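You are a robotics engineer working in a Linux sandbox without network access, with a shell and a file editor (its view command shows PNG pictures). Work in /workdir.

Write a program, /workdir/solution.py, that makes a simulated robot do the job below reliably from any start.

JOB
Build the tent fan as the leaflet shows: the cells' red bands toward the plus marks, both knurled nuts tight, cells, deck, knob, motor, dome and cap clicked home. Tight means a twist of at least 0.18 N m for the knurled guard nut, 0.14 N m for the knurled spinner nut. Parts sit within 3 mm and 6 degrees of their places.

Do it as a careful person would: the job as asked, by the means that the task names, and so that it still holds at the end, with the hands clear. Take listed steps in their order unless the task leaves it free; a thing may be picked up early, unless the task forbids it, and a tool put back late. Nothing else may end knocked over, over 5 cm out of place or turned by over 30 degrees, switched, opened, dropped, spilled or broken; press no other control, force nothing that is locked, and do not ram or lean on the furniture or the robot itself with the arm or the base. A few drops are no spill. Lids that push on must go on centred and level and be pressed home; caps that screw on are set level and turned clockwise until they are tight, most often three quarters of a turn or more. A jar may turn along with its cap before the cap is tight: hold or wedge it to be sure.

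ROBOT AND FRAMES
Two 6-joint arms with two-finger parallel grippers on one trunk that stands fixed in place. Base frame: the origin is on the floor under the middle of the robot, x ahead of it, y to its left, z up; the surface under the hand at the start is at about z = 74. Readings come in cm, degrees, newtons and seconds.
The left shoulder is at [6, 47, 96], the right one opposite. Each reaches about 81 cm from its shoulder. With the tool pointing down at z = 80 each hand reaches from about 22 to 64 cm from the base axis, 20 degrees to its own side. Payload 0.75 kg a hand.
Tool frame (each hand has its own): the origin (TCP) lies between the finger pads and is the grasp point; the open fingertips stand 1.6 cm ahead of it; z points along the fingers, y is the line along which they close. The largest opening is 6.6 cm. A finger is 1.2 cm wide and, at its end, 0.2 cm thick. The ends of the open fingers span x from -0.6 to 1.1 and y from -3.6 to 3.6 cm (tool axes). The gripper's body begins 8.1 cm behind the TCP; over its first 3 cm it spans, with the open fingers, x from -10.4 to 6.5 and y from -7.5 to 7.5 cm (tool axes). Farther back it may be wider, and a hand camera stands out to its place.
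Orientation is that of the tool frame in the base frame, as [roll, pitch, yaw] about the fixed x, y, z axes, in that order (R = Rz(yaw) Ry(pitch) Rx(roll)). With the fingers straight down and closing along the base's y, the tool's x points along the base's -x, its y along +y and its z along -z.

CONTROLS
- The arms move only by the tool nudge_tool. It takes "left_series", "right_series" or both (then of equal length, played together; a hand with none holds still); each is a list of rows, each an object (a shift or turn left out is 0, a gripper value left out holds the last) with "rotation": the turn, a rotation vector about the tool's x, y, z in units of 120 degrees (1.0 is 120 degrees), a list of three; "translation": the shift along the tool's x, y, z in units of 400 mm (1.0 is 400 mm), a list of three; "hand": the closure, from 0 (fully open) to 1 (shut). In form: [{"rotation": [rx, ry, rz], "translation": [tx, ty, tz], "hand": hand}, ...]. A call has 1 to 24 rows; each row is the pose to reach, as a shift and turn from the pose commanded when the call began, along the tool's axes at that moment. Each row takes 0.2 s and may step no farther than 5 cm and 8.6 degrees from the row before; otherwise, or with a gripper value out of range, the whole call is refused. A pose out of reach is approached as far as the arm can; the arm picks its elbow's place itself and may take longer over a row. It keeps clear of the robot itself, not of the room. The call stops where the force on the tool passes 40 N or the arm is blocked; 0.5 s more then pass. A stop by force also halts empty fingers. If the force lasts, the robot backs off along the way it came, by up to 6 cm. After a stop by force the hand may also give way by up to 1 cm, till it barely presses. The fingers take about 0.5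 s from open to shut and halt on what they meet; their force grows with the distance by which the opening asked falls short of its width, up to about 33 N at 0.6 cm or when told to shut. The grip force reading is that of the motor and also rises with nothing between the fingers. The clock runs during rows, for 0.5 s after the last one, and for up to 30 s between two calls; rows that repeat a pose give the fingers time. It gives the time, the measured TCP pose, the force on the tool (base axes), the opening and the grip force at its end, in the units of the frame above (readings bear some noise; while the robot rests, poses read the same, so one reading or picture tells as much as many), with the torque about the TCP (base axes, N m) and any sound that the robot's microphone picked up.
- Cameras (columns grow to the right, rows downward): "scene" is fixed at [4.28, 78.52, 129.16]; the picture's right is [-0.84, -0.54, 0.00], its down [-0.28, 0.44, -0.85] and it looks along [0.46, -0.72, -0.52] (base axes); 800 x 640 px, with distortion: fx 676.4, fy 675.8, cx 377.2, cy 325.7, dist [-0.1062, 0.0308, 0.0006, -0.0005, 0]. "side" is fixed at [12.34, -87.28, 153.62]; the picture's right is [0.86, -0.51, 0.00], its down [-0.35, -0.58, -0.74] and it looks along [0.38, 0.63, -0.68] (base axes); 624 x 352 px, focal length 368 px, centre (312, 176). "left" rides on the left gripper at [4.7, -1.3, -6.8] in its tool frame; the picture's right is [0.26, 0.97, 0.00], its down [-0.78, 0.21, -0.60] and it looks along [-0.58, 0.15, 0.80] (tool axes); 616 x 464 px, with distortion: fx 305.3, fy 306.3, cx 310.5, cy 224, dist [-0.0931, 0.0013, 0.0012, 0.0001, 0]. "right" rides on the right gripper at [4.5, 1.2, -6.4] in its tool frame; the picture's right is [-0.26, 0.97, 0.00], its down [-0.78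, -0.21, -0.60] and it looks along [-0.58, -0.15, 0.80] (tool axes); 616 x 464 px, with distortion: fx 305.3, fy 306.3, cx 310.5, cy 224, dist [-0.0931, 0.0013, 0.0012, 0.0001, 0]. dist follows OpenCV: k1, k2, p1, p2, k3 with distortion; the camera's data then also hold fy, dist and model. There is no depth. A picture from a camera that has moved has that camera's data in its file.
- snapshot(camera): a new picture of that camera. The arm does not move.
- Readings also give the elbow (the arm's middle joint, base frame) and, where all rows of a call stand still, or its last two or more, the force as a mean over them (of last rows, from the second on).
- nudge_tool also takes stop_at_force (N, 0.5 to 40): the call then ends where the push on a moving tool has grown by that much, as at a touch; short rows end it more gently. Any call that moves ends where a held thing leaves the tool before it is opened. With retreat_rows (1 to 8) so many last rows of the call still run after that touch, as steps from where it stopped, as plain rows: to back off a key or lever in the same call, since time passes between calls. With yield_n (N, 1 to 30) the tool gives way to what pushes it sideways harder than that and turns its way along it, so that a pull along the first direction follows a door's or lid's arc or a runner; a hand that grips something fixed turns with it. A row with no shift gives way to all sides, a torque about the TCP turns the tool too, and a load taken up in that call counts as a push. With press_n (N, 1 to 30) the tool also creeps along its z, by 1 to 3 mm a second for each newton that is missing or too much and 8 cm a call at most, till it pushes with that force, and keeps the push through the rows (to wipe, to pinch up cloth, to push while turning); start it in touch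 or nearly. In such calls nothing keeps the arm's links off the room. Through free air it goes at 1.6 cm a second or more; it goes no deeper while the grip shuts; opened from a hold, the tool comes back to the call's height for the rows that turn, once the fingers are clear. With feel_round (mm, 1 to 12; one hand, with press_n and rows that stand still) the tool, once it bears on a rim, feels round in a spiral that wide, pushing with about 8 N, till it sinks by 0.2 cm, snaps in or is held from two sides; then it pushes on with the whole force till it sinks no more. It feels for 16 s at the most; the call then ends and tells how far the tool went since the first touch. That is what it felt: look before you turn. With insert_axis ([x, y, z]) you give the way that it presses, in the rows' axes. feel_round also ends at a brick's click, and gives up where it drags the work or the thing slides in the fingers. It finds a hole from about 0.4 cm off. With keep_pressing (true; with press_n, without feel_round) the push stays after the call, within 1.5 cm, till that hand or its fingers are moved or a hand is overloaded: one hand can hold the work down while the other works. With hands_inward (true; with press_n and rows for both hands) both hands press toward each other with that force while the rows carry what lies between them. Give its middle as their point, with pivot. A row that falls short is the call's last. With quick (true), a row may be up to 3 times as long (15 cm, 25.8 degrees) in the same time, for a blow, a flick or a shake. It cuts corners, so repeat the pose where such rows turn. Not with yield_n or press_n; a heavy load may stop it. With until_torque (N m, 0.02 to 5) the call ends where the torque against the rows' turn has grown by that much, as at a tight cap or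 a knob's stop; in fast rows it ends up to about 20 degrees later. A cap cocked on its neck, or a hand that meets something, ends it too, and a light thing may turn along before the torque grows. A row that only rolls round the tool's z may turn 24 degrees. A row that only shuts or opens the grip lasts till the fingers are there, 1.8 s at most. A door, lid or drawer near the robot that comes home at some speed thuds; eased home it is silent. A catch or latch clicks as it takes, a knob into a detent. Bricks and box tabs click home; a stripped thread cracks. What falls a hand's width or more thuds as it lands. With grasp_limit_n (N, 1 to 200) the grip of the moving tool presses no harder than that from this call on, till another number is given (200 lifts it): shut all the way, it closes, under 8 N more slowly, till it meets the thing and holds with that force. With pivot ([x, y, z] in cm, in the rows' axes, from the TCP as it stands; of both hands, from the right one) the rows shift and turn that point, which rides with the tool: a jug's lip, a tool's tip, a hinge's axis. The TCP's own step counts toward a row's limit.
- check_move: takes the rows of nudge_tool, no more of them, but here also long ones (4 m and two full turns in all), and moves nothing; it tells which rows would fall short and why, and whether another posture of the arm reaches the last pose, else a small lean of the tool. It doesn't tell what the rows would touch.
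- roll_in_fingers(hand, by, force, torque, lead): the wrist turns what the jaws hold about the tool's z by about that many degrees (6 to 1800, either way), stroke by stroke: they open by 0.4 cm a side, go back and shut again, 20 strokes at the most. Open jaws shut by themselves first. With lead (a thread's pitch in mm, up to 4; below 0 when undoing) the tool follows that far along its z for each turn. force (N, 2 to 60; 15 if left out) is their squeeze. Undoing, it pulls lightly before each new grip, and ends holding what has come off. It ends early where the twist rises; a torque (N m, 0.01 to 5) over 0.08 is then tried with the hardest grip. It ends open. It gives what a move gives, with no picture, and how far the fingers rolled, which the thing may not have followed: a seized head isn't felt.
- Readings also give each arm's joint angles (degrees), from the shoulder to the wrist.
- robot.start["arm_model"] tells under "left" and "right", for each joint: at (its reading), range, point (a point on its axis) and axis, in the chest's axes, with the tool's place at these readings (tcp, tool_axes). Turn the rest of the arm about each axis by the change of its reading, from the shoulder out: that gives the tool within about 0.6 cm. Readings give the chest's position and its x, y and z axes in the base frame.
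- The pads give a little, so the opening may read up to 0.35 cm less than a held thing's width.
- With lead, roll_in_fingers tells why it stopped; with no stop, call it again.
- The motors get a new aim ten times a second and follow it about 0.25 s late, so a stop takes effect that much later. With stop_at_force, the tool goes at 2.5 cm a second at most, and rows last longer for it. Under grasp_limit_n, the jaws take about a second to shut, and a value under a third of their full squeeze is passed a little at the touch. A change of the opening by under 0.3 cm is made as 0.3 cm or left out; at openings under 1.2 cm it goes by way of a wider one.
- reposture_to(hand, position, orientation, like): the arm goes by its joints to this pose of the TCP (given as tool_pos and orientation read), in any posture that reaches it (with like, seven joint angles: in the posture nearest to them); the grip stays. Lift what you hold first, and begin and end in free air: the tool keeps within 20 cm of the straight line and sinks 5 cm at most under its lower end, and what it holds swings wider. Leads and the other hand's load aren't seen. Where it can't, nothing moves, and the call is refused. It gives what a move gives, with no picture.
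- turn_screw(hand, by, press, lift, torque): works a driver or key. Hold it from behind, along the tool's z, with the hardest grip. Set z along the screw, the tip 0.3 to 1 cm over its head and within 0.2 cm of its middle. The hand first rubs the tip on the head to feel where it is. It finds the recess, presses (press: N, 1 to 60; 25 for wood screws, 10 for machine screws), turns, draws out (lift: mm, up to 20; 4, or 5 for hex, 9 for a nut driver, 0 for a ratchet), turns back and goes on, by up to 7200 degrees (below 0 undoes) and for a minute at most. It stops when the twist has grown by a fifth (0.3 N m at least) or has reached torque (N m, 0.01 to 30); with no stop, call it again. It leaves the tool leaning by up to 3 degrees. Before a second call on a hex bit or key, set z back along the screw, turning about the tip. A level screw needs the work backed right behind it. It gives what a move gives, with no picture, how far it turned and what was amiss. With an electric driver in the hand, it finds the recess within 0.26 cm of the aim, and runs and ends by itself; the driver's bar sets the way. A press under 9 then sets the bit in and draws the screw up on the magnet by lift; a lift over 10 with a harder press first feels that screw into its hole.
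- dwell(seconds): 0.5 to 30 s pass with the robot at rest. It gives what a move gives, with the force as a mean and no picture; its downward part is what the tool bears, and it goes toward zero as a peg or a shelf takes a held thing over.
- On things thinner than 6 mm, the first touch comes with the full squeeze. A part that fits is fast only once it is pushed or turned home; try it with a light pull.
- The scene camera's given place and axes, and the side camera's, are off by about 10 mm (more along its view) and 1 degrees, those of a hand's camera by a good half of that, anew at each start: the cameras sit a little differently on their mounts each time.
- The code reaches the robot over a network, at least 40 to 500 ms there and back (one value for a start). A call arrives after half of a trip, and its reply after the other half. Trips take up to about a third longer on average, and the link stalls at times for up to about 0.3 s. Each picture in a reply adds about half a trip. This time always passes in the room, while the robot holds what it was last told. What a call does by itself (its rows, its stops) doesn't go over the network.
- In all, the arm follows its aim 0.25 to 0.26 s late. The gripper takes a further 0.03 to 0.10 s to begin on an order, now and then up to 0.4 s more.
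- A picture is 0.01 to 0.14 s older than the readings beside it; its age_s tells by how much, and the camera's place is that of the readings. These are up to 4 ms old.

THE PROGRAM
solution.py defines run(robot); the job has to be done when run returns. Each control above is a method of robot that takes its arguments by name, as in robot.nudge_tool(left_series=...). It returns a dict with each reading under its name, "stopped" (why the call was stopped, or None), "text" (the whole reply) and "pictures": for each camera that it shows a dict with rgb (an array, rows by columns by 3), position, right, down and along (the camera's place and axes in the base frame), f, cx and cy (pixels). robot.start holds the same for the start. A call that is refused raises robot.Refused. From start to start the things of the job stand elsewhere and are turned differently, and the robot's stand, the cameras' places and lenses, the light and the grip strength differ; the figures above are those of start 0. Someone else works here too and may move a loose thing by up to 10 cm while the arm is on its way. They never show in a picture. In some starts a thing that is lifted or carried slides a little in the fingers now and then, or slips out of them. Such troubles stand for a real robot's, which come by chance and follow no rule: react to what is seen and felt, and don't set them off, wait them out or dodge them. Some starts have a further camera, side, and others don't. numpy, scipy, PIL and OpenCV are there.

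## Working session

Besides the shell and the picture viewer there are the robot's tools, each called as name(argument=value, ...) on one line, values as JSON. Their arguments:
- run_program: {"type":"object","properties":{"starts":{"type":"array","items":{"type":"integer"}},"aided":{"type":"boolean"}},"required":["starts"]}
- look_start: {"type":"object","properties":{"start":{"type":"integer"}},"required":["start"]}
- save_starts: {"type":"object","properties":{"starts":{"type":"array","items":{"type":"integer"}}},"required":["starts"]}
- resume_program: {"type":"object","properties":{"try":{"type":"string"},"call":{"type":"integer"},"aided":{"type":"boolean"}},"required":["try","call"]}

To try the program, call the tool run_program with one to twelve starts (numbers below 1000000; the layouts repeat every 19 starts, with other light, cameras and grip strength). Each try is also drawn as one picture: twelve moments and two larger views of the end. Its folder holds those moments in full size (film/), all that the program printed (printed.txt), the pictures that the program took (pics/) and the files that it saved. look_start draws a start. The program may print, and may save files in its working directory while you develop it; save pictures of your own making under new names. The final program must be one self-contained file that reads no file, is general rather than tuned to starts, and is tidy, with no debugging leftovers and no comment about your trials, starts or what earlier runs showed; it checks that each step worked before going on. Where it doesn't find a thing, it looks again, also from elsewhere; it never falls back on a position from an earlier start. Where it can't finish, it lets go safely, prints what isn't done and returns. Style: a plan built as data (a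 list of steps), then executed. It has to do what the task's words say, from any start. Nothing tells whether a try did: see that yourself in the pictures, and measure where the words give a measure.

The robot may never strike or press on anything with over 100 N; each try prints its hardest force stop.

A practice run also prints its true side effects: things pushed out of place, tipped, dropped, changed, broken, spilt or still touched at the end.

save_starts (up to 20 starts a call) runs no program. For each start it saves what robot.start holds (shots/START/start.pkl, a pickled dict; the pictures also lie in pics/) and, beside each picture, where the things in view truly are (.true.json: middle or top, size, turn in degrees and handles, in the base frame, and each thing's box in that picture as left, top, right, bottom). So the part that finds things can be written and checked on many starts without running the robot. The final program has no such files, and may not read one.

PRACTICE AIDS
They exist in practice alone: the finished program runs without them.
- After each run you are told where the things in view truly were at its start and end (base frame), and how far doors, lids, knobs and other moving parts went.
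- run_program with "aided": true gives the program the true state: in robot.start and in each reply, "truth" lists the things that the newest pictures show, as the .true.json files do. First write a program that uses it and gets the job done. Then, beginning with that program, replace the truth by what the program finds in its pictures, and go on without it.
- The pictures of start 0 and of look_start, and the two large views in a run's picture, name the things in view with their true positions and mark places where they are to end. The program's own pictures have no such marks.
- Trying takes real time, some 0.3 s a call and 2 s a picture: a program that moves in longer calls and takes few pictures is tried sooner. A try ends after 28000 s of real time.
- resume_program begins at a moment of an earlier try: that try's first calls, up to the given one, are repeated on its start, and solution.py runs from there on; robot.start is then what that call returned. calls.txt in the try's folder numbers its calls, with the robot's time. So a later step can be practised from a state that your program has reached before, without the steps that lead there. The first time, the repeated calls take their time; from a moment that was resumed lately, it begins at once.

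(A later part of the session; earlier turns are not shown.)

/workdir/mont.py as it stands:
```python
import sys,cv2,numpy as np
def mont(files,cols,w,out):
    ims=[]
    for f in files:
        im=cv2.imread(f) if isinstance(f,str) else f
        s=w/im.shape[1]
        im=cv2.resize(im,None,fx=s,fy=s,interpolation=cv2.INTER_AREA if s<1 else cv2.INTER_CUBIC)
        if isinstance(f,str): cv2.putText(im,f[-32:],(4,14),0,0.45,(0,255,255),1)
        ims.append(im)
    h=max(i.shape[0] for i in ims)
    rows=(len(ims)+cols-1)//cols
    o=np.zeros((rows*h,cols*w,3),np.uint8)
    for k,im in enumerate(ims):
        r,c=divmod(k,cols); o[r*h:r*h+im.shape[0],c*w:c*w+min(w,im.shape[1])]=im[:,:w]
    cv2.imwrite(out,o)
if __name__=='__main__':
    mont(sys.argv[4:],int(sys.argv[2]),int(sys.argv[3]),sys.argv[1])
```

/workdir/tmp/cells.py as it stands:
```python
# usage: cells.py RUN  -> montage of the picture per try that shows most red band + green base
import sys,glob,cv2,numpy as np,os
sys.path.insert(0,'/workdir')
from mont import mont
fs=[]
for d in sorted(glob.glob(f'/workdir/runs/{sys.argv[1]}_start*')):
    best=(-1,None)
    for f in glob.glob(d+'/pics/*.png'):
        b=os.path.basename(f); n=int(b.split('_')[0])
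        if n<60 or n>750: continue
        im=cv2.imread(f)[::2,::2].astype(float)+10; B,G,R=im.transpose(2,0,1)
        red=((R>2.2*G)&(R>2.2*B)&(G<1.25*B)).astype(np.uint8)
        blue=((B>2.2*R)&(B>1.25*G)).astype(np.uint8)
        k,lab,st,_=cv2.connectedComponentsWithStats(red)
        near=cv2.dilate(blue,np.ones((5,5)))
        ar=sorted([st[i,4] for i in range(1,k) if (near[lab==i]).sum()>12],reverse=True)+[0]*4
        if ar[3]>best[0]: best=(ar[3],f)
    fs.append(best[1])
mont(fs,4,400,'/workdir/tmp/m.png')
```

View /workdir/tmp/m.png

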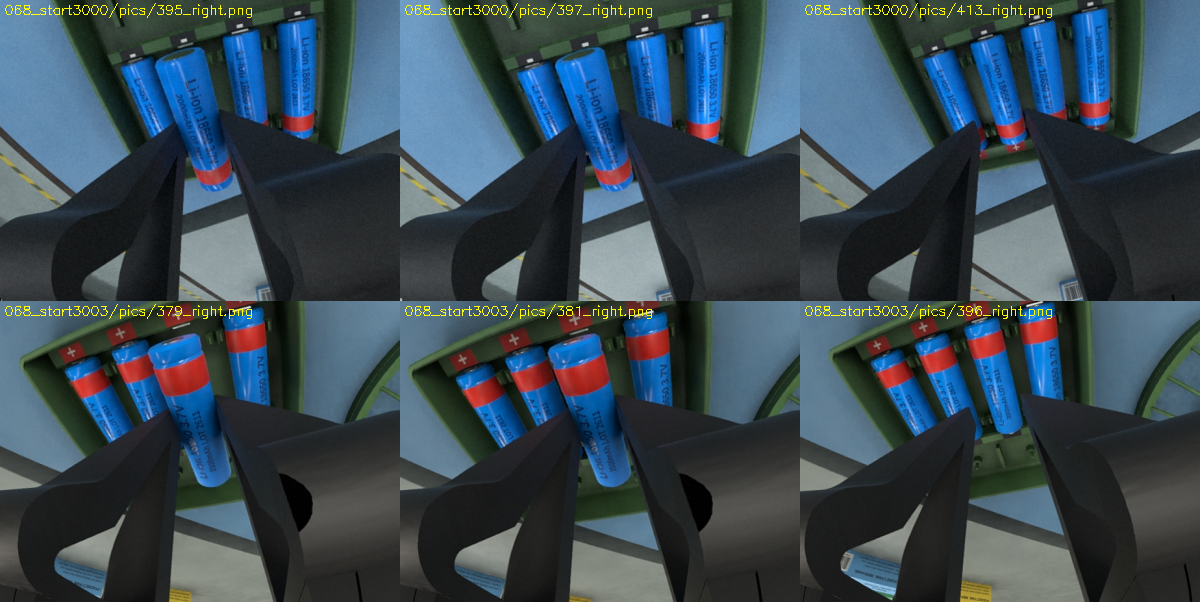

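run_program(starts=[3006,3007,3008,3009,3010,3011,3012,3013,3014,3015,3016,3017])

```text
start 3006: the program ran to its end; ended at 1704 s after 1163 calls; force stops 0; side effects: none; picture: runs/069_start3006/film.png
truly, at the start (base frame, cm): tent fan base middle [58.3, 0.7, 75.5], turned 111.0 degrees; speed board middle [37.7, 7.9, 75.6], turned 111.0 degrees; lamp sleeve middle [38.3, 34.5, 75.4], turned -104.0 degrees; rear guard bowl middle [59.4, 41.9, 75.9], turned -15.0 degrees; propeller middle [60.8, -18.0, 75.2], turned 178.0 degrees; red-banded cell middle [41.5, 50.3, 74.9], turned 64.0 degrees; red-banded cell middle [42.2, 24.7, 74.9], turned 161.0 degrees; red-banded cell middle [35.6, 17.5, 74.9], turned 166.0 degrees; red-banded cell middle [45.4, 13.5, 74.9], turned 59.0 degrees; motor deck middle [62.4, 20.8, 74.9], turned -102.0 degrees; speed knob middle [42.4, -29.3, 74.7], turned 48.0 degrees; fan motor middle [38.9, 43.7, 75.6], turned -11.0 degrees; knurled guard nut middle [37.6, -17.3, 74.6], turned -50.0 degrees; knurled spinner nut middle [46.3, -43.5, 74.8], turned 120.0 degrees; domed guard middle [71.0, -35.5, 76.1], turned -90.0 degrees; hub cap middle [47.1, -13.8, 74.7], turned 18.0 degrees
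truly, at the end (base frame, cm): tent fan base middle [45.6, 54.2, 75.5], turned 143.0 degrees; speed board middle [47.2, 58.3, 76.8], turned 144.0 degrees; lamp sleeve middle [45.7, 54.1, 78.8], turned -71.0 degrees; rear guard bowl middle [45.6, 54.1, 82.3], turned -3.0 degrees; propeller middle [45.8, 54.2, 83.5], turned -76.0 degrees; red-banded cell middle [47.8, 50.1, 75.5], turned 143.0 degrees; red-banded cell middle [41.1, 55.2, 75.5], turned 143.0 degrees; red-banded cell middle [45.5, 51.8, 75.5], turned 143.0 degrees; red-banded cell middle [43.3, 53.5, 75.5], turned 143.0 degrees; motor deck middle [45.6, 54.2, 77.5], turned 143.0 degrees; speed knob middle [44.8, 60.1, 78.2], turned -112.0 degrees; fan motor middle [45.6, 54.2, 81.5], turned 51.0 degrees; knurled guard nut middle [45.6, 54.2, 81.3], turned 5.0 degrees; knurled spinner nut middle [45.6, 54.2, 85.5], turned -23.0 degrees; domed guard middle [45.6, 54.1, 85.8], turned 2.0 degrees; hub cap middle [45.6, 54.1, 88.0], turned 87.0 degrees
fit the knob: the knob is not where it was
The fan is built.

start 3007: the program ran to its end; ended at 1638 s after 1197 calls; force stops 0; side effects: none; picture: runs/069_start3007/film.png
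truly, at the start (base frame, cm): tent fan base middle [56.2, -10.9, 75.5], turned -120.0 degrees; speed board middle [39.5, -10.9, 75.6], turned -84.0 degrees; lamp sleeve middle [33.0, 38.0, 75.4], turned 33.0 degrees; rear guard bowl middle [59.6, 35.2, 75.9], turned 167.0 degrees; propeller middle [55.2, -29.1, 75.2], turned -83.0 degrees; red-banded cell middle [59.9, 10.4, 74.9], turned 158.0 degrees; red-banded cell middle [34.9, 5.5, 74.9], turned -87.0 degrees; red-banded cell middle [42.1, 28.6, 74.9], turned 55.0 degrees; red-banded cell middle [39.0, -23.3, 74.9], turned -12.0 degrees; motor deck middle [47.6, 11.4, 74.9], turned -100.0 degrees; speed knob middle [34.4, -24.4, 74.7], turned -172.0 degrees; fan motor middle [33.8, 26.1, 75.6], turned -97.0 degrees; knurled guard nut middle [41.8, -49.1, 74.6], turned -55.0 degrees; knurled spinner nut middle [45.1, -25.9, 74.8], turned 4.0 degrees; domed guard middle [59.3, -53.8, 76.1], turned -138.0 degrees; hub cap middle [33.1, -33.1, 74.7], turned 27.0 degrees
truly, at the end (base frame, cm): tent fan base middle [41.5, -61.9, 75.5], turned 149.0 degrees; speed board middle [42.8, -57.6, 76.8], turned 149.0 degrees; lamp sleeve middle [41.6, -61.9, 78.8], turned -100.0 degrees; rear guard bowl middle [41.5, -61.9, 82.3], turned 3.0 degrees; propeller middle [41.7, -62.0, 83.5], turned -131.0 degrees; red-banded cell middle [37.0, -61.3, 75.5], turned 149.0 degrees; red-banded cell middle [39.4, -62.8, 75.5], turned 148.0 degrees; red-banded cell middle [44.2, -65.7, 75.5], turned 148.0 degrees; motor deck middle [41.5, -61.9, 77.5], turned 148.0 degrees; speed knob middle [40.3, -56.0, 78.2], turned 130.0 degrees; fan motor middle [41.5, -61.9, 81.5], turned 58.0 degrees; knurled guard nut middle [41.5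, -61.9, 81.3], turned 178.0 degrees; knurled spinner nut middle [41.5, -61.9, 85.5], turned -50.0 degrees; domed guard middle [41.5, -61.9, 85.8], turned -146.0 degrees; hub cap middle [41.5, -61.9, 88.0], turned -23.0 degrees
fit the deck: the deck does not sit in its place
The fan is built.

start 3008: the program ran to its end; ended at 2070 s after 1138 calls; force stops 0; side effects: none; picture: runs/069_start3008/film.png
truly, at the start (base frame, cm): tent fan base middle [50.8, -4.3, 75.5], turned -176.0 degrees; speed board middle [35.4, -20.1, 75.6], turned -80.0 degrees; lamp sleeve middle [35.4, 47.8, 75.4], turned 108.0 degrees; rear guard bowl middle [55.8, 40.3, 75.9], turned -147.0 degrees; propeller middle [50.4, -19.5, 75.2], turned 179.0 degrees; red-banded cell middle [40.4, 5.3, 74.9], turned 176.0 degrees; red-banded cell middle [36.8, 35.3, 74.9], turned -18.0 degrees; red-banded cell middle [39.1, -3.7, 74.9], turned -30.0 degrees; red-banded cell middle [35.0, 11.5, 74.9], turned -153.0 degrees; motor deck middle [52.2, 16.7, 74.9], turned 150.0 degrees; speed knob middle [37.0, -36.5, 74.7], turned -23.0 degrees; fan motor middle [36.7, 24.7, 75.6], turned 142.0 degrees; knurled guard nut middle [26.6, -45.4, 74.6], turned -90.0 degrees; knurled spinner nut middle [48.9, -29.8, 74.8], turned -158.0 degrees; domed guard middle [60.8, -48.9, 76.1], turned 50.0 degrees; hub cap middle [36.7, -45.2, 74.7], turned 107.0 degrees
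truly, at the end (base frame, cm): tent fan base middle [42.0, -56.3, 75.5], turned 77.0 degrees; speed board middle [46.5, -56.1, 76.8], turned 76.0 degrees; lamp sleeve middle [42.1, -56.3, 78.8], turned -32.0 degrees; rear guard bowl middle [42.0, -56.3, 82.3], turned 74.0 degrees; propeller middle [41.9, -56.5, 83.5], turned 146.0 degrees; red-banded cell middle [41.2, -51.8, 75.5], turned 77.0 degrees; red-banded cell middle [40.5, -54.5, 75.5], turned 77.0 degrees; red-banded cell middle [39.2, -60.0, 75.5], turned 77.0 degrees; red-banded cell middle [39.9, -57.2, 75.5], turned 77.0 degrees; motor deck middle [42.0, -56.3, 77.5], turned 77.0 degrees; speed knob middle [47.2, -53.2, 78.2], turned -90.0 degrees; fan motor middle [42.0, -56.3, 81.5], turned -15.0 degrees; knurled guard nut middle [42.0, -56.3, 81.3], turned -115.0 degrees; knurled spinner nut middle [42.0, -56.3, 85.5], turned 166.0 degrees; domed guard middle [42.0, -56.3, 85.8], turned 41.0 degrees; hub cap middle [42.0, -56.3, 88.0], turned -5.0 degrees
The fan is built.

start 3009: the program ran to its end; ended at 1656 s after 1181 calls; force stops 0; side effects: none; picture: runs/069_start3009/film.png
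truly, at the start (base frame, cm): tent fan base middle [48.2, -15.1, 75.5], turned 165.0 degrees; speed board middle [33.3, -21.2, 75.6], turned 151.0 degrees; lamp sleeve middle [43.6, 20.5, 75.4], turned 103.0 degrees; rear guard bowl middle [59.6, 38.3, 75.9], turned 154.0 degrees; propeller middle [57.0, -34.7, 75.2], turned 67.0 degrees; red-banded cell middle [35.5, 12.0, 74.9], turned -87.0 degrees; red-banded cell middle [33.9, 33.5, 74.9], turned 44.0 degrees; red-banded cell middle [34.2, 24.3, 74.9], turned 34.0 degrees; red-banded cell middle [34.8, 3.9, 74.9], turned -59.0 degrees; motor deck middle [50.9, 3.6, 74.9], turned -88.0 degrees; speed knob middle [63.5, -10.3, 74.7], turned -47.0 degrees; fan motor middle [43.0, 35.5, 75.6], turned 157.0 degrees; knurled guard nut middle [62.5, -16.0, 74.6], turned 178.0 degrees; knurled spinner nut middle [43.3, -28.3, 74.8], turned -28.0 degrees; domed guard middle [62.9, -57.6, 76.1], turned -118.0 degrees; hub cap middle [33.7, -51.5, 74.7], turned -35.0 degrees
truly, at the end (base frame, cm): tent fan base middle [43.8, -62.5, 75.5], turned 81.0 degrees; speed board middle [48.3, -62.0, 76.8], turned 81.0 degrees; lamp sleeve middle [43.9, -62.5, 78.8], turned -14.0 degrees; rear guard bowl middle [43.9, -62.5, 82.3], turned 57.0 degrees; propeller middle [43.9, -62.4, 83.5], turned 5.0 degrees; red-banded cell middle [42.6, -58.1, 75.5], turned 82.0 degrees; red-banded cell middle [42.2, -60.9, 75.5], turned 82.0 degrees; red-banded cell middle [41.7, -63.7, 75.5], turned 82.0 degrees; red-banded cell middle [41.3, -66.4, 75.5], turned 81.0 degrees; motor deck middle [43.8, -62.5, 77.5], turned 82.0 degrees; speed knob middle [48.8, -59.0, 78.2], turned 153.0 degrees; fan motor middle [43.8, -62.5, 81.5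], turned 80.0 degrees; knurled guard nut middle [43.8, -62.5, 81.3], turned 108.0 degrees; knurled spinner nut middle [43.8, -62.5, 85.5], turned -83.0 degrees; domed guard middle [43.9, -62.5, 85.8], turned -104.0 degrees; hub cap middle [43.9, -62.5, 88.0], turned 165.0 degrees
fit the speed board: the board is not where it was
The fan is built.

start 3010: the program ran to its end; ended at 1544 s after 1172 calls; force stops 0; side effects: none; picture: runs/069_start3010/film.png
truly, at the start (base frame, cm): tent fan base middle [48.5, 0.5, 75.5], turned -174.0 degrees; speed board middle [31.5, 2.6, 75.6], turned 114.0 degrees; lamp sleeve middle [34.2, 35.2, 75.4], turned 64.0 degrees; rear guard bowl middle [53.3, 44.7, 75.9], turned -96.0 degrees; propeller middle [47.9, -16.6, 75.2], turned -177.0 degrees; red-banded cell middle [46.9, 27.3, 74.9], turned 11.0 degrees; red-banded cell middle [40.8, 13.4, 74.9], turned 43.0 degrees; red-banded cell middle [35.3, -7.3, 74.9], turned -31.0 degrees; red-banded cell middle [29.1, 24.8, 74.9], turned -3.0 degrees; motor deck middle [60.5, 19.9, 74.9], turned 157.0 degrees; speed knob middle [30.7, 12.4, 74.7], turned 41.0 degrees; fan motor middle [36.3, 20.8, 75.6], turned -1.0 degrees; knurled guard nut middle [35.1, -17.8, 74.6], turned -50.0 degrees; knurled spinner nut middle [61.4, -11.8, 74.8], turned 124.0 degrees; domed guard middle [61.2, -38.3, 76.1], turned 156.0 degrees; hub cap middle [46.1, -29.4, 74.7], turned 127.0 degrees
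truly, at the end (base frame, cm): tent fan base middle [47.4, 42.5, 75.5], turned -171.0 degrees; speed board middle [45.6, 46.5, 76.8], turned -170.0 degrees; lamp sleeve middle [47.4, 42.5, 78.8], turned 87.0 degrees; rear guard bowl middle [47.4, 42.5, 82.3], turned -102.0 degrees; propeller middle [47.6, 42.5, 83.5], turned -99.0 degrees; red-banded cell middle [51.8, 41.3, 75.5], turned -171.0 degrees; red-banded cell middle [49.0, 40.9, 75.5], turned -171.0 degrees; red-banded cell middle [46.3, 40.4, 75.5], turned -171.0 degrees; red-banded cell middle [43.5, 40.0, 75.6], turned -171.0 degrees; motor deck middle [47.4, 42.5, 77.5], turned -171.0 degrees; speed knob middle [42.6, 46.0, 78.2], turned 98.0 degrees; fan motor middle [47.4, 42.5, 81.5], turned 97.0 degrees; knurled guard nut middle [47.4, 42.5, 81.3], turned -3.0 degrees; knurled spinner nut middle [47.4, 42.5, 85.5], turned -160.0 degrees; domed guard middle [47.4, 42.5, 85.8], turned -99.0 degrees; hub cap middle [47.4, 42.5, 88.0], turned -149.0 degrees
fit the deck: the left arm was stopped: stopped in row 7 (left hand): the held thing left the tool; the commanded pose is now the measured one
The fan is built.

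start 3011: the program ran to its end; ended at 1717 s after 1173 calls; force stops 0; side effects: none; picture: runs/069_start3011/film.png
truly, at the start (base frame, cm): tent fan base middle [53.9, -0.3, 75.5], turned -167.0 degrees; speed board middle [37.0, 30.9, 75.6], turned 124.0 degrees; lamp sleeve middle [32.5, 40.8, 75.4], turned -96.0 degrees; rear guard bowl middle [52.5, 40.1, 75.9], turned -162.0 degrees; propeller middle [55.0, -17.5, 75.2], turned 97.0 degrees; red-banded cell middle [31.6, -4.9, 74.9], turned 159.0 degrees; red-banded cell middle [38.2, 13.8, 74.9], turned -87.0 degrees; red-banded cell middle [36.1, 5.8, 74.9], turned 78.0 degrees; red-banded cell middle [39.9, -14.6, 74.9], turned 6.0 degrees; motor deck middle [53.2, 16.9, 74.9], turned -93.0 degrees; speed knob middle [31.8, -31.0, 74.7], turned -155.0 degrees; fan motor middle [67.9, 13.5, 75.6], turned 28.0 degrees; knurled guard nut middle [39.4, -26.2, 74.6], turned 50.0 degrees; knurled spinner nut middle [52.8, -31.5, 74.8], turned -74.0 degrees; domed guard middle [59.3, -49.3, 76.1], turned 122.0 degrees; hub cap middle [43.2, -48.9, 74.7], turned -4.0 degrees
truly, at the end (base frame, cm): tent fan base middle [42.1, -57.9, 75.5], turned 29.0 degrees; speed board middle [45.3, -61.1, 76.8], turned 27.0 degrees; lamp sleeve middle [42.1, -57.8, 78.8], turned 134.0 degrees; rear guard bowl middle [42.2, -57.9, 82.3], turned 120.0 degrees; propeller middle [42.1, -57.7, 83.5], turned 20.0 degrees; red-banded cell middle [44.9, -54.2, 75.5], turned 29.0 degrees; red-banded cell middle [42.4, -55.6, 75.5], turned 29.0 degrees; red-banded cell middle [40.0, -56.9, 75.5], turned 29.0 degrees; red-banded cell middle [37.5, -58.2, 75.5], turned 28.0 degrees; motor deck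 middle [42.1, -57.9, 77.5], turned 28.0 degrees; speed knob middle [48.0, -59.8, 78.2], turned 52.0 degrees; fan motor middle [42.1, -57.9, 81.5], turned 27.0 degrees; knurled guard nut middle [42.1, -57.9, 81.3], turned -10.0 degrees; knurled spinner nut middle [42.1, -57.9, 85.5], turned -121.0 degrees; domed guard middle [42.2, -57.9, 85.8], turned 102.0 degrees; hub cap middle [42.2, -57.9, 88.0], turned -22.0 degrees
fit the deck: the deck is not where it was
The fan is built.

start 3012: the program ran to its end; ended at 1845 s after 1321 calls; force stops 0; side effects: none; picture: runs/069_start3012/film.png
truly, at the start (base frame, cm): tent fan base middle [61.1, -8.3, 75.5], turned -159.0 degrees; speed board middle [63.0, -22.9, 75.6], turned 77.0 degrees; lamp sleeve middle [35.9, 17.9, 75.4], turned -100.0 degrees; rear guard bowl middle [69.4, 32.6, 75.9], turned 87.0 degrees; propeller middle [46.8, -35.1, 75.2], turned -73.0 degrees; red-banded cell middle [56.7, 14.9, 74.9], turned -15.0 degrees; red-banded cell middle [39.6, 35.9, 74.9], turned 95.0 degrees; red-banded cell middle [64.0, 10.2, 74.9], turned 6.0 degrees; red-banded cell middle [35.1, -12.9, 74.9], turned -116.0 degrees; motor deck middle [41.0, 3.7, 74.9], turned 27.0 degrees; speed knob middle [36.3, -23.0, 74.7], turned -10.0 degrees; fan motor middle [33.9, 43.4, 75.6], turned -120.0 degrees; knurled guard nut middle [46.2, -16.4, 74.6], turned -14.0 degrees; knurled spinner nut middle [62.4, -47.4, 74.8], turned -34.0 degrees; domed guard middle [44.9, -58.2, 76.1], turned 109.0 degrees; hub cap middle [33.4, -41.9, 74.7], turned 17.0 degrees
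truly, at the end (base frame, cm): tent fan base middle [52.2, 43.5, 75.5], turned -78.0 degrees; speed board middle [48.3, 41.4, 76.8], turned -76.0 degrees; lamp sleeve middle [52.3, 43.5, 78.8], turned -58.0 degrees; rear guard bowl middle [52.3, 43.4, 82.3], turned 30.0 degrees; propeller middle [52.3, 43.5, 83.5], turned -91.0 degrees; red-banded cell middle [54.9, 39.8, 75.5], turned -78.0 degrees; red-banded cell middle [53.2, 48.0, 75.6], turned -78.0 degrees; red-banded cell middle [53.8, 45.3, 75.5], turned -78.0 degrees; red-banded cell middle [54.3, 42.5, 75.5], turned -79.0 degrees; motor deck middle [52.2, 43.5, 77.5], turned -78.0 degrees; speed knob middle [49.0, 38.5, 78.2], turned 69.0 degrees; fan motor middle [52.2, 43.5, 81.5], turned -79.0 degrees; knurled guard nut middle [52.2, 43.5, 81.3], turned 94.0 degrees; knurled spinner nut middle [52.2, 43.5, 85.5], turned 108.0 degrees; domed guard middle [52.3, 43.4, 85.8], turned -121.0 degrees; hub cap middle [52.3, 43.4, 88.0], turned 117.0 degrees
The fan is built.

start 3013: the program ran to its end; ended at 1733 s after 1153 calls; force stops 0; side effects: none; picture: runs/069_start3013/film.png
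truly, at the start (base frame, cm): tent fan base middle [52.1, 4.3, 75.5], turned 2.0 degrees; speed board middle [37.7, 3.7, 75.6], turned -25.0 degrees; lamp sleeve middle [30.4, 32.9, 75.4], turned 61.0 degrees; rear guard bowl middle [45.0, 44.2, 75.9], turned -5.0 degrees; propeller middle [41.1, -12.7, 75.2], turned -4.0 degrees; red-banded cell middle [32.1, 12.4, 74.9], turned 100.0 degrees; red-banded cell middle [30.6, 47.4, 74.9], turned -168.0 degrees; red-banded cell middle [34.5, 19.2, 74.9], turned -97.0 degrees; red-banded cell middle [37.7, -23.7, 74.9], turned -67.0 degrees; motor deck middle [46.9, 21.0, 74.9], turned -89.0 degrees; speed knob middle [27.8, -10.7, 74.7], turned 107.0 degrees; fan motor middle [59.3, 34.2, 75.6], turned 92.0 degrees; knurled guard nut middle [27.0, -1.7, 74.6], turned 7.0 degrees; knurled spinner nut middle [38.9, -33.1, 74.8], turned 22.0 degrees; domed guard middle [56.4, -35.3, 76.1], turned -86.0 degrees; hub cap middle [26.9, -33.4, 74.7], turned 19.0 degrees
truly, at the end (base frame, cm): tent fan base middle [46.8, 39.5, 75.5], turned 67.0 degrees; speed board middle [51.3, 39.0, 76.8], turned 65.0 degrees; lamp sleeve middle [46.9, 39.4, 78.8], turned 80.0 degrees; rear guard bowl middle [46.9, 39.4, 82.3], turned -7.0 degrees; propeller middle [46.7, 39.6, 83.5], turned 61.0 degrees; red-banded cell middle [44.5, 38.9, 75.5], turned 66.0 degrees; red-banded cell middle [43.4, 36.4, 75.5], turned 67.0 degrees; red-banded cell middle [46.7, 44.1, 75.5], turned 67.0 degrees; red-banded cell middle [45.6, 41.5, 75.5], turned 66.0 degrees; motor deck middle [46.8, 39.5, 77.5], turned 66.0 degrees; speed knob middle [52.5, 41.7, 78.2], turned 176.0 degrees; fan motor middle [46.8, 39.5, 81.5], turned -115.0 degrees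; knurled guard nut middle [46.8, 39.5, 81.3], turned 53.0 degrees; knurled spinner nut middle [46.8, 39.5, 85.5], turned 105.0 degrees; domed guard middle [46.9, 39.4, 85.8], turned 13.0 degrees; hub cap middle [46.9, 39.4, 88.0], turned 83.0 degrees
The fan is built.

start 3014: the program ran to its end; ended at 1812 s after 1200 calls; force stops 0; side effects: none; picture: runs/069_start3014/film.png
truly, at the start (base frame, cm): tent fan base middle [41.9, -2.1, 75.5], turned -8.0 degrees; speed board middle [27.6, 18.7, 75.6], turned 25.0 degrees; lamp sleeve middle [31.7, 44.8, 75.4], turned -116.0 degrees; rear guard bowl middle [63.4, 43.5, 75.9], turned 95.0 degrees; propeller middle [44.6, -26.0, 75.2], turned 155.0 degrees; red-banded cell middle [27.5, 32.3, 74.9], turned -159.0 degrees; red-banded cell middle [30.6, 9.3, 74.9], turned -69.0 degrees; red-banded cell middle [41.1, 24.6, 74.9], turned -31.0 degrees; red-banded cell middle [38.9, 10.3, 74.9], turned 61.0 degrees; motor deck middle [55.8, 14.0, 74.9], turned 1.0 degrees; speed knob middle [52.3, 2.4, 74.7], turned 171.0 degrees; fan motor middle [53.6, 27.2, 75.6], turned -31.0 degrees; knurled guard nut middle [56.5, -6.5, 74.6], turned 51.0 degrees; knurled spinner nut middle [32.5, -28.1, 74.8], turned -92.0 degrees; domed guard middle [45.6, -47.0, 76.1], turned 147.0 degrees; hub cap middle [60.3, -18.8, 74.7], turned -172.0 degrees
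truly, at the end (base frame, cm): tent fan base middle [46.0, 53.7, 75.5], turned 84.0 degrees; speed board middle [50.4, 54.5, 76.8], turned 84.0 degrees; lamp sleeve middle [46.0, 53.7, 78.8], turned -110.0 degrees; rear guard bowl middle [45.9, 53.6, 82.3], turned 100.0 degrees; propeller middle [45.9, 53.8, 83.5], turned 71.0 degrees; red-banded cell middle [43.7, 49.7, 75.5], turned 84.0 degrees; red-banded cell middle [44.3, 55.3, 75.5], turned 84.0 degrees; red-banded cell middle [44.5, 58.1, 75.5], turned 84.0 degrees; red-banded cell middle [44.0, 52.5, 75.5], turned 84.0 degrees; motor deck middle [46.0, 53.7, 77.5], turned 84.0 degrees; speed knob middle [50.7, 57.4, 78.2], turned -152.0 degrees; fan motor middle [46.0, 53.7, 81.5], turned -8.0 degrees; knurled guard nut middle [46.0, 53.7, 81.3], turned 126.0 degrees; knurled spinner nut middle [46.0, 53.7, 85.5], turned 6.0 degrees; domed guard middle [45.9, 53.6, 85.8], turned -80.0 degrees; hub cap middle [45.9, 53.6, 88.0], turned -84.0 degrees
The fan is built.

start 3015: the program ran to its end; ended at 1852 s after 1205 calls; force stops 0; side effects: none; picture: runs/069_start3015/film.png
truly, at the start (base frame, cm): tent fan base middle [54.4, -6.0, 75.5], turned 177.0 degrees; speed board middle [37.3, -5.7, 75.6], turned 114.0 degrees; lamp sleeve middle [46.7, 31.3, 75.4], turned 134.0 degrees; rear guard bowl middle [62.8, 29.4, 75.9], turned -70.0 degrees; propeller middle [54.0, -30.2, 75.2], turned 159.0 degrees; red-banded cell middle [59.2, 9.4, 74.9], turned 30.0 degrees; red-banded cell middle [35.4, 19.4, 74.9], turned -6.0 degrees; red-banded cell middle [33.0, 30.2, 74.9], turned 3.0 degrees; red-banded cell middle [42.0, -15.1, 74.9], turned 141.0 degrees; motor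 deck middle [47.3, 11.4, 74.9], turned -88.0 degrees; speed knob middle [39.4, -23.2, 74.7], turned 17.0 degrees; fan motor middle [32.9, 39.8, 75.6], turned 95.0 degrees; knurled guard nut middle [32.9, -26.0, 74.6], turned 81.0 degrees; knurled spinner nut middle [40.8, -44.8, 74.8], turned 80.0 degrees; domed guard middle [64.4, -51.2, 76.1], turned -46.0 degrees; hub cap middle [47.8, -47.1, 74.7], turned -27.0 degrees
truly, at the end (base frame, cm): tent fan base middle [48.9, 43.5, 75.5], turned 111.0 degrees; speed board middle [52.5, 46.1, 76.8], turned 110.0 degrees; lamp sleeve middle [49.0, 43.5, 78.8], turned 169.0 degrees; rear guard bowl middle [49.0, 43.5, 82.3], turned -56.0 degrees; propeller middle [49.0, 43.5, 83.5], turned -103.0 degrees; red-banded cell middle [47.6, 41.5, 75.5], turned 111.0 degrees; red-banded cell middle [45.6, 46.8, 75.5], turned 111.0 degrees; red-banded cell middle [48.6, 38.9, 75.5], turned 110.0 degrees; red-banded cell middle [46.6, 44.2, 75.5], turned 111.0 degrees; motor deck middle [48.9, 43.5, 77.5], turned 111.0 degrees; speed knob middle [51.5, 49.0, 78.2], turned 65.0 degrees; fan motor middle [48.9, 43.5, 81.5], turned 19.0 degrees; knurled guard nut middle [48.9, 43.5, 81.3], turned 147.0 degrees; knurled spinner nut middle [48.9, 43.5, 85.5], turned 172.0 degrees; domed guard middle [49.0, 43.5, 85.8], turned 79.0 degrees; hub cap middle [49.0, 43.5, 88.0], turned 87.0 degrees
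fit the speed board: the board is not where it was
The fan is built.

start 3016: the program ran to its end; ended at 1582 s after 1178 calls; force stops 0; side effects: none; picture: runs/069_start3016/film.png
truly, at the start (base frame, cm): tent fan base middle [48.2, 6.4, 75.5], turned -62.0 degrees; speed board middle [36.0, -15.5, 75.6], turned -141.0 degrees; lamp sleeve middle [41.6, 38.3, 75.4], turned 11.0 degrees; rear guard bowl middle [60.7, 46.7, 75.9], turned 102.0 degrees; propeller middle [49.0, -11.5, 75.2], turned -9.0 degrees; red-banded cell middle [31.0, 45.1, 74.9], turned -20.0 degrees; red-banded cell middle [34.5, 34.4, 74.9], turned -177.0 degrees; red-banded cell middle [29.5, -4.6, 74.9], turned -175.0 degrees; red-banded cell middle [28.6, 15.7, 74.9], turned 153.0 degrees; motor deck middle [47.5, 25.0, 74.9], turned -7.0 degrees; speed knob middle [35.7, -6.5, 74.7], turned 42.0 degrees; fan motor middle [40.5, 49.6, 75.6], turned -101.0 degrees; knurled guard nut middle [30.1, 7.8, 74.6], turned -32.0 degrees; knurled spinner nut middle [27.1, -11.6, 74.8], turned -43.0 degrees; domed guard middle [45.8, -39.3, 76.1], turned -107.0 degrees; hub cap middle [32.0, -27.0, 74.7], turned 80.0 degrees
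truly, at the end (base frame, cm): tent fan base middle [45.0, 57.5, 75.5], turned 12.0 degrees; speed board middle [47.2, 53.6, 76.8], turned 12.0 degrees; lamp sleeve middle [45.1, 57.5, 78.8], turned 37.0 degrees; rear guard bowl middle [45.1, 57.5, 82.3], turned 135.0 degrees; propeller middle [44.9, 57.5, 83.5], turned 84.0 degrees; red-banded cell middle [40.5, 58.4, 75.5], turned 12.0 degrees; red-banded cell middle [48.7, 60.2, 75.5], turned 12.0 degrees; red-banded cell middle [46.0, 59.6, 75.5], turned 12.0 degrees; red-banded cell middle [43.2, 59.0, 75.5], turned 12.0 degrees; motor deck middle [45.0, 57.5, 77.5], turned 12.0 degrees; speed knob middle [50.1, 54.2, 78.2], turned 167.0 degrees; fan motor middle [45.0, 57.5, 81.5], turned -80.0 degrees; knurled guard nut middle [45.0, 57.5, 81.3], turned 35.0 degrees; knurled spinner nut middle [45.0, 57.5, 85.5], turned 44.0 degrees; domed guard middle [45.1, 57.5, 85.8], turned 11.0 degrees; hub cap middle [45.1, 57.5, 88.0], turned 172.0 degrees
fit the speed board: the left arm was stopped: stopped in row 3 (left hand): the held thing left the tool; the commanded pose is now the measured one
The fan is built.

start 3017: the program ran to its end; ended at 1888 s after 1165 calls; force stops 0; side effects: none; picture: runs/069_start3017/film.png
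truly, at the start (base frame, cm): tent fan base middle [42.5, -4.9, 75.5], turned -92.0 degrees; speed board middle [28.9, -13.2, 75.6], turned -25.0 degrees; lamp sleeve middle [41.2, 35.6, 75.4], turned -152.0 degrees; rear guard bowl middle [58.3, 39.7, 75.9], turned -73.0 degrees; propeller middle [48.4, -21.2, 75.2], turned -14.0 degrees; red-banded cell middle [39.6, 20.7, 74.9], turned -73.0 degrees; red-banded cell middle [56.1, 2.5, 74.9], turned -140.0 degrees; red-banded cell middle [45.8, 5.7, 74.9], turned -71.0 degrees; red-banded cell middle [29.2, 30.6, 74.9], turned 117.0 degrees; motor deck middle [52.4, 17.2, 74.9], turned -169.0 degrees; speed knob middle [31.2, -29.7, 74.7], turned 70.0 degrees; fan motor middle [37.8, 46.9, 75.6], turned 143.0 degrees; knurled guard nut middle [28.4, -22.9, 74.6], turned 172.0 degrees; knurled spinner nut middle [36.4, -49.0, 74.8], turned -78.0 degrees; domed guard middle [55.9, -41.4, 76.1], turned -96.0 degrees; hub cap middle [27.7, -42.0, 74.7], turned -119.0 degrees
truly, at the end (base frame, cm): tent fan base middle [43.4, 49.6, 75.5], turned -73.0 degrees; speed board middle [39.7, 47.2, 76.8], turned -72.0 degrees; lamp sleeve middle [43.5, 49.6, 78.8], turned -133.0 degrees; rear guard bowl middle [43.5, 49.5, 82.3], turned -72.0 degrees; propeller middle [43.3, 49.6, 83.5], turned 73.0 degrees; red-banded cell middle [46.5, 46.1, 75.5], turned -73.0 degrees; red-banded cell middle [45.7, 48.8, 75.5], turned -74.0 degrees; red-banded cell middle [44.9, 51.5, 75.5], turned -73.0 degrees; motor deck middle [43.4, 49.6, 77.5], turned -73.0 degrees; speed knob middle [40.7, 44.3, 78.2], turned 154.0 degrees; fan motor middle [43.4, 49.6, 81.5], turned 107.0 degrees; knurled guard nut middle [43.4, 49.6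, 81.3], turned -127.0 degrees; knurled spinner nut middle [43.4, 49.6, 85.5], turned 60.0 degrees; domed guard middle [43.5, 49.5, 85.8], turned 17.0 degrees; hub cap middle [43.5, 49.5, 88.0], turned -14.0 degrees
The fan is built.
```

```bash
cd /workdir && cmp solution.py tmp/solution_069.py && cmp solution.py runs/069_start3017/solution.py && echo same && ./py tmp/cells.py 069
```

```text
same
```

View /workdir/tmp/m.png

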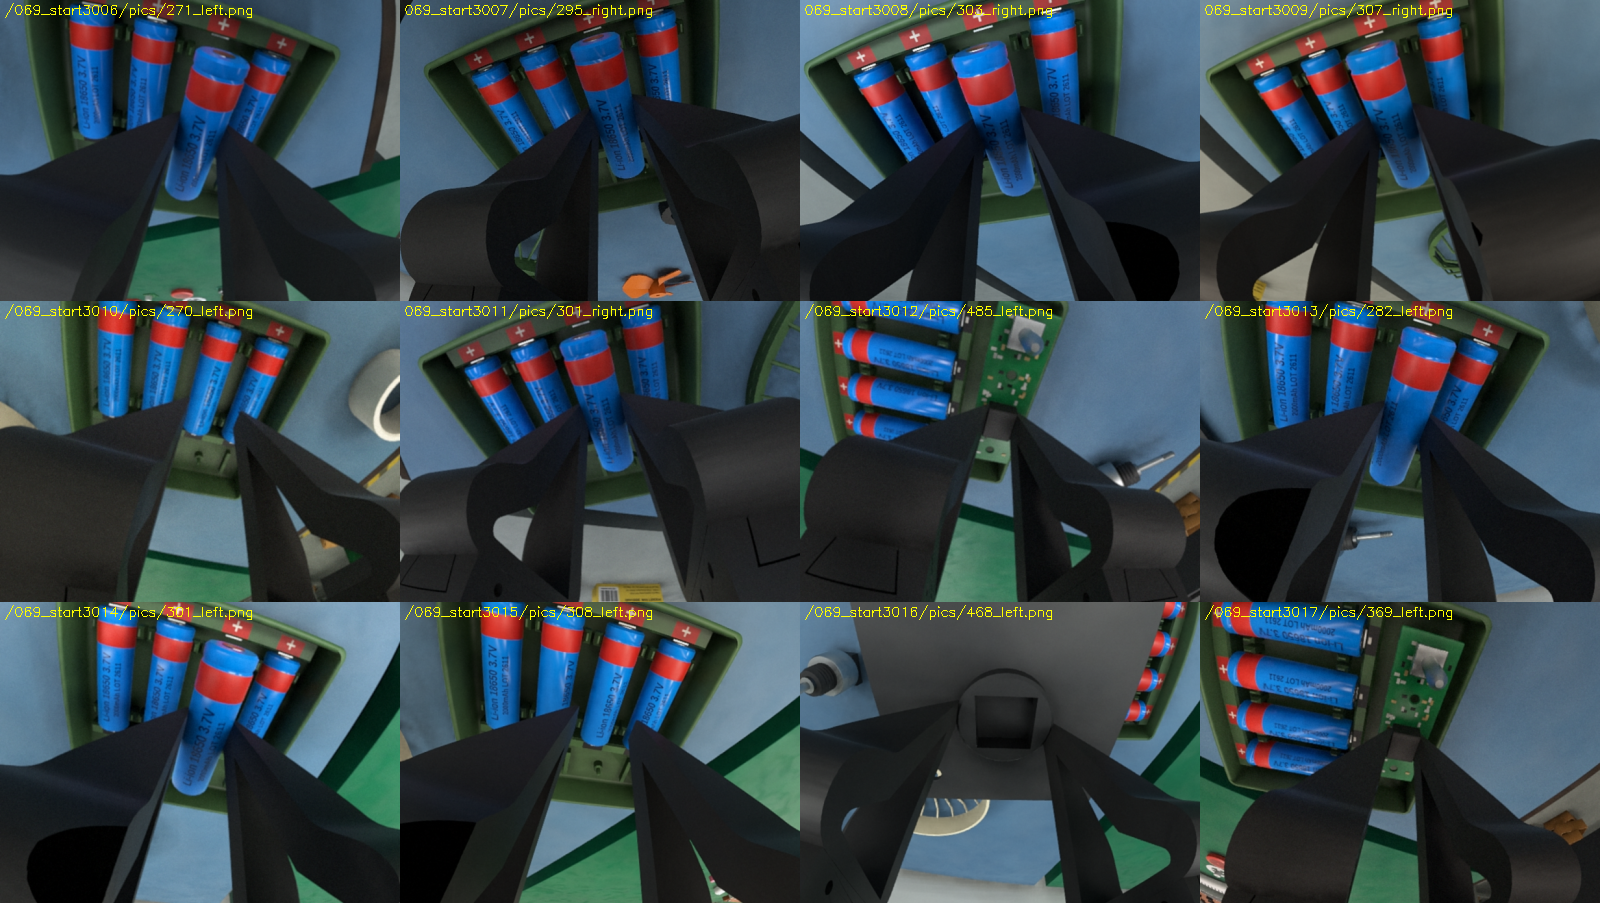

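```bash
cd /workdir && A=$(ls runs/069_start3007/pics/*.png | sort -t/ -k4 -n | awk -F/ '{split($4,a,"_"); if(a[1]>296&&a[1]<500)print}'); echo $A | wc -w; ./py mont.py tmp/m.png 8 200 $A
```

```text
38
```

View /workdir/tmp/m.png

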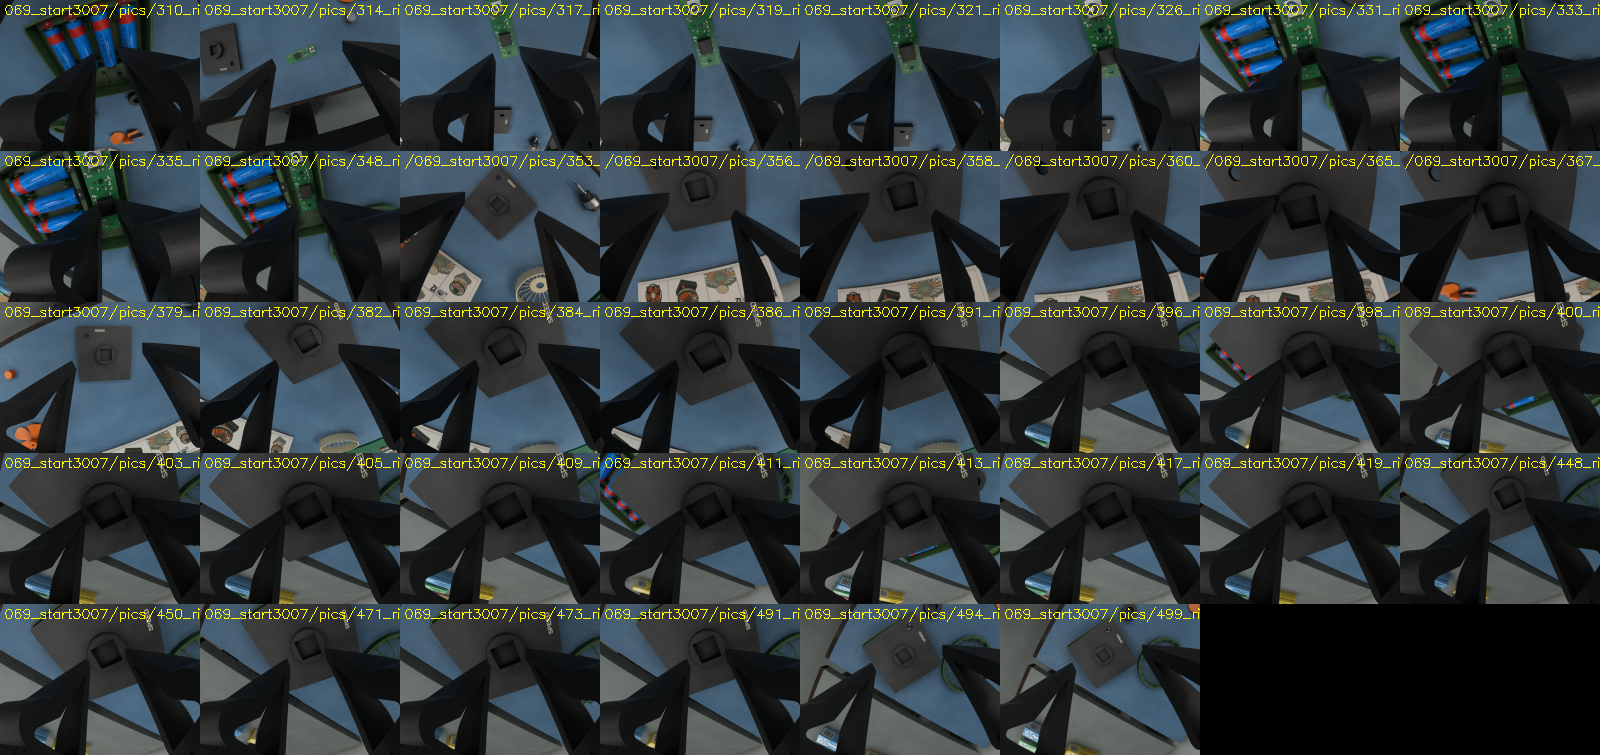

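```bash
cd /workdir && grep -nE "open\(|pickle|truth|imwrite|imread|np\.load|np\.save|time\.sleep|TODO|debug|trial|start [0-9]" solution.py; grep -n "print(" solution.py; grep -nE "^(import|from) " solution.py; grep -nE "^\s*#" solution.py | grep -v -- '-------'; ./py mont.py tmp/m2.png 4 400 runs/069_start30*/film/11_*.png
```

```text
935:    def in_the_open(self, pattern, frame):
964:        return [(frame, score) for frame, score in found if self.in_the_open(pattern, frame)]
1614:def footprint(part):
1625:    return [other for other in bench.loose() if other is not part and distances(place, other) < footprint(part)]
1630:    radius, room = footprint(part), np.array([bench.table.room(spot) for spot in SPOTS])
1661:    return cost + np.maximum(21 - from_site, 0) / 3 + np.where(from_site < SITE_RADIUS + footprint(part), 99, 0)
1681:        crowded[norm((SPOTS - place)[:, :2], axis=1) < radius + footprint(part) - 1] = math.inf
1756:        claim = carry(frame, part.shape.middle), footprint(part)
1759:        claim = part.middle(), footprint(part) + 3
2217:        print(f"{name}: {trouble}")
2237:    print("Not done: " + "; ".join(step.name for step in undone) if undone else "The fan is built.")
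1:import math
2:import re
3:from collections import Counter, namedtuple
4:from functools import cached_property
5:from itertools import product
7:import cv2
8:import numpy as np
9:from scipy.linalg import block_diag
10:from scipy.ndimage import maximum_filter1d
11:from scipy.spatial import cKDTree
12:from scipy.spatial.transform import Rotation
15:# Lengths are in cm. A pose is a 4 x 4 matrix; a step is (shift, rotation vector).
98:# Each paint's brightness, red against blue and green against both (logarithms, relative to the
99:# table's), then how far each of the three may stray.
235:# Each part's frame has its origin in the middle of its underside, z up as it sits in the fan.
323:# What stays the same of the fitted parts however far they have turned along with a nut.
464:        # Each edge is placed along the colour direction that shading and shadows disturb least.
715:# Degrees that each joint gives for a newton metre; the rolling joints bear no load in a push.
1003:# The turn about its own axis after which a part looks the same, and the ways that it can rest on the table.
1214:# The robot's own platform, and the balls round the hand (middle, radius) that it keeps out of there.
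1306:# width and force: between the fingers; height: of the fingertips on the upright part; middle: where on
1307:# its axis a lying part is taken; places: x, y and the yaw at which the fingers close along y; reserve:
1308:# further places, for moving the part when no other is in reach.
1323:# How far a grasp of a lying part may lean sideways, and how far the fingertips then reach past its axis.
1390:# Places on the left arm's side at which it looks, round by round; the right arm's are their mirror images.
1392:# Guesses of how far a camera sits from its given place, along its own axes.
1813:# frame: the part's place in the base. Heights above it: hover, where it clears all that is built; entry, where
1814:# it meets its guide; firm, below which it may be pressed. force: the least with which it is pressed, unless it
1815:# clicks. room: how far the fingers can open there. lean: the fingers' slope along x, to keep them off a wall.
1816:# wiggle: the degrees by which it may be turned to and fro to get past a snag. twist: for a nut, how tight it has
1817:# to be (N m). presses: the kinds to press on while a catch is open; spare: how many catches may be left for a
1818:# later step, as the motor's lets go when something knocks the top of the fan.
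1821:# The fingers' opening, and the height over a part's origin, at which to press on it.
```

View /workdir/tmp/m2.png

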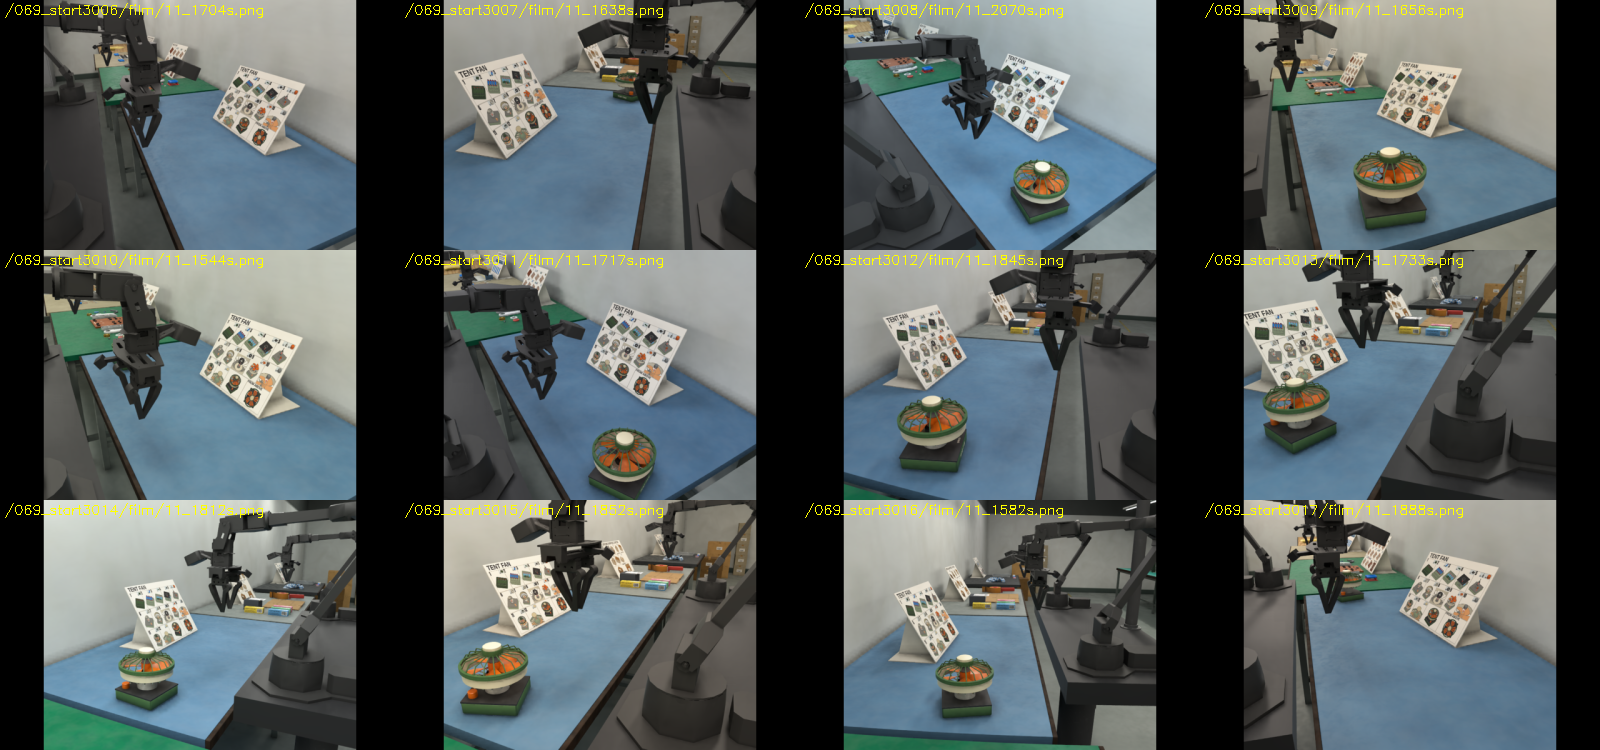

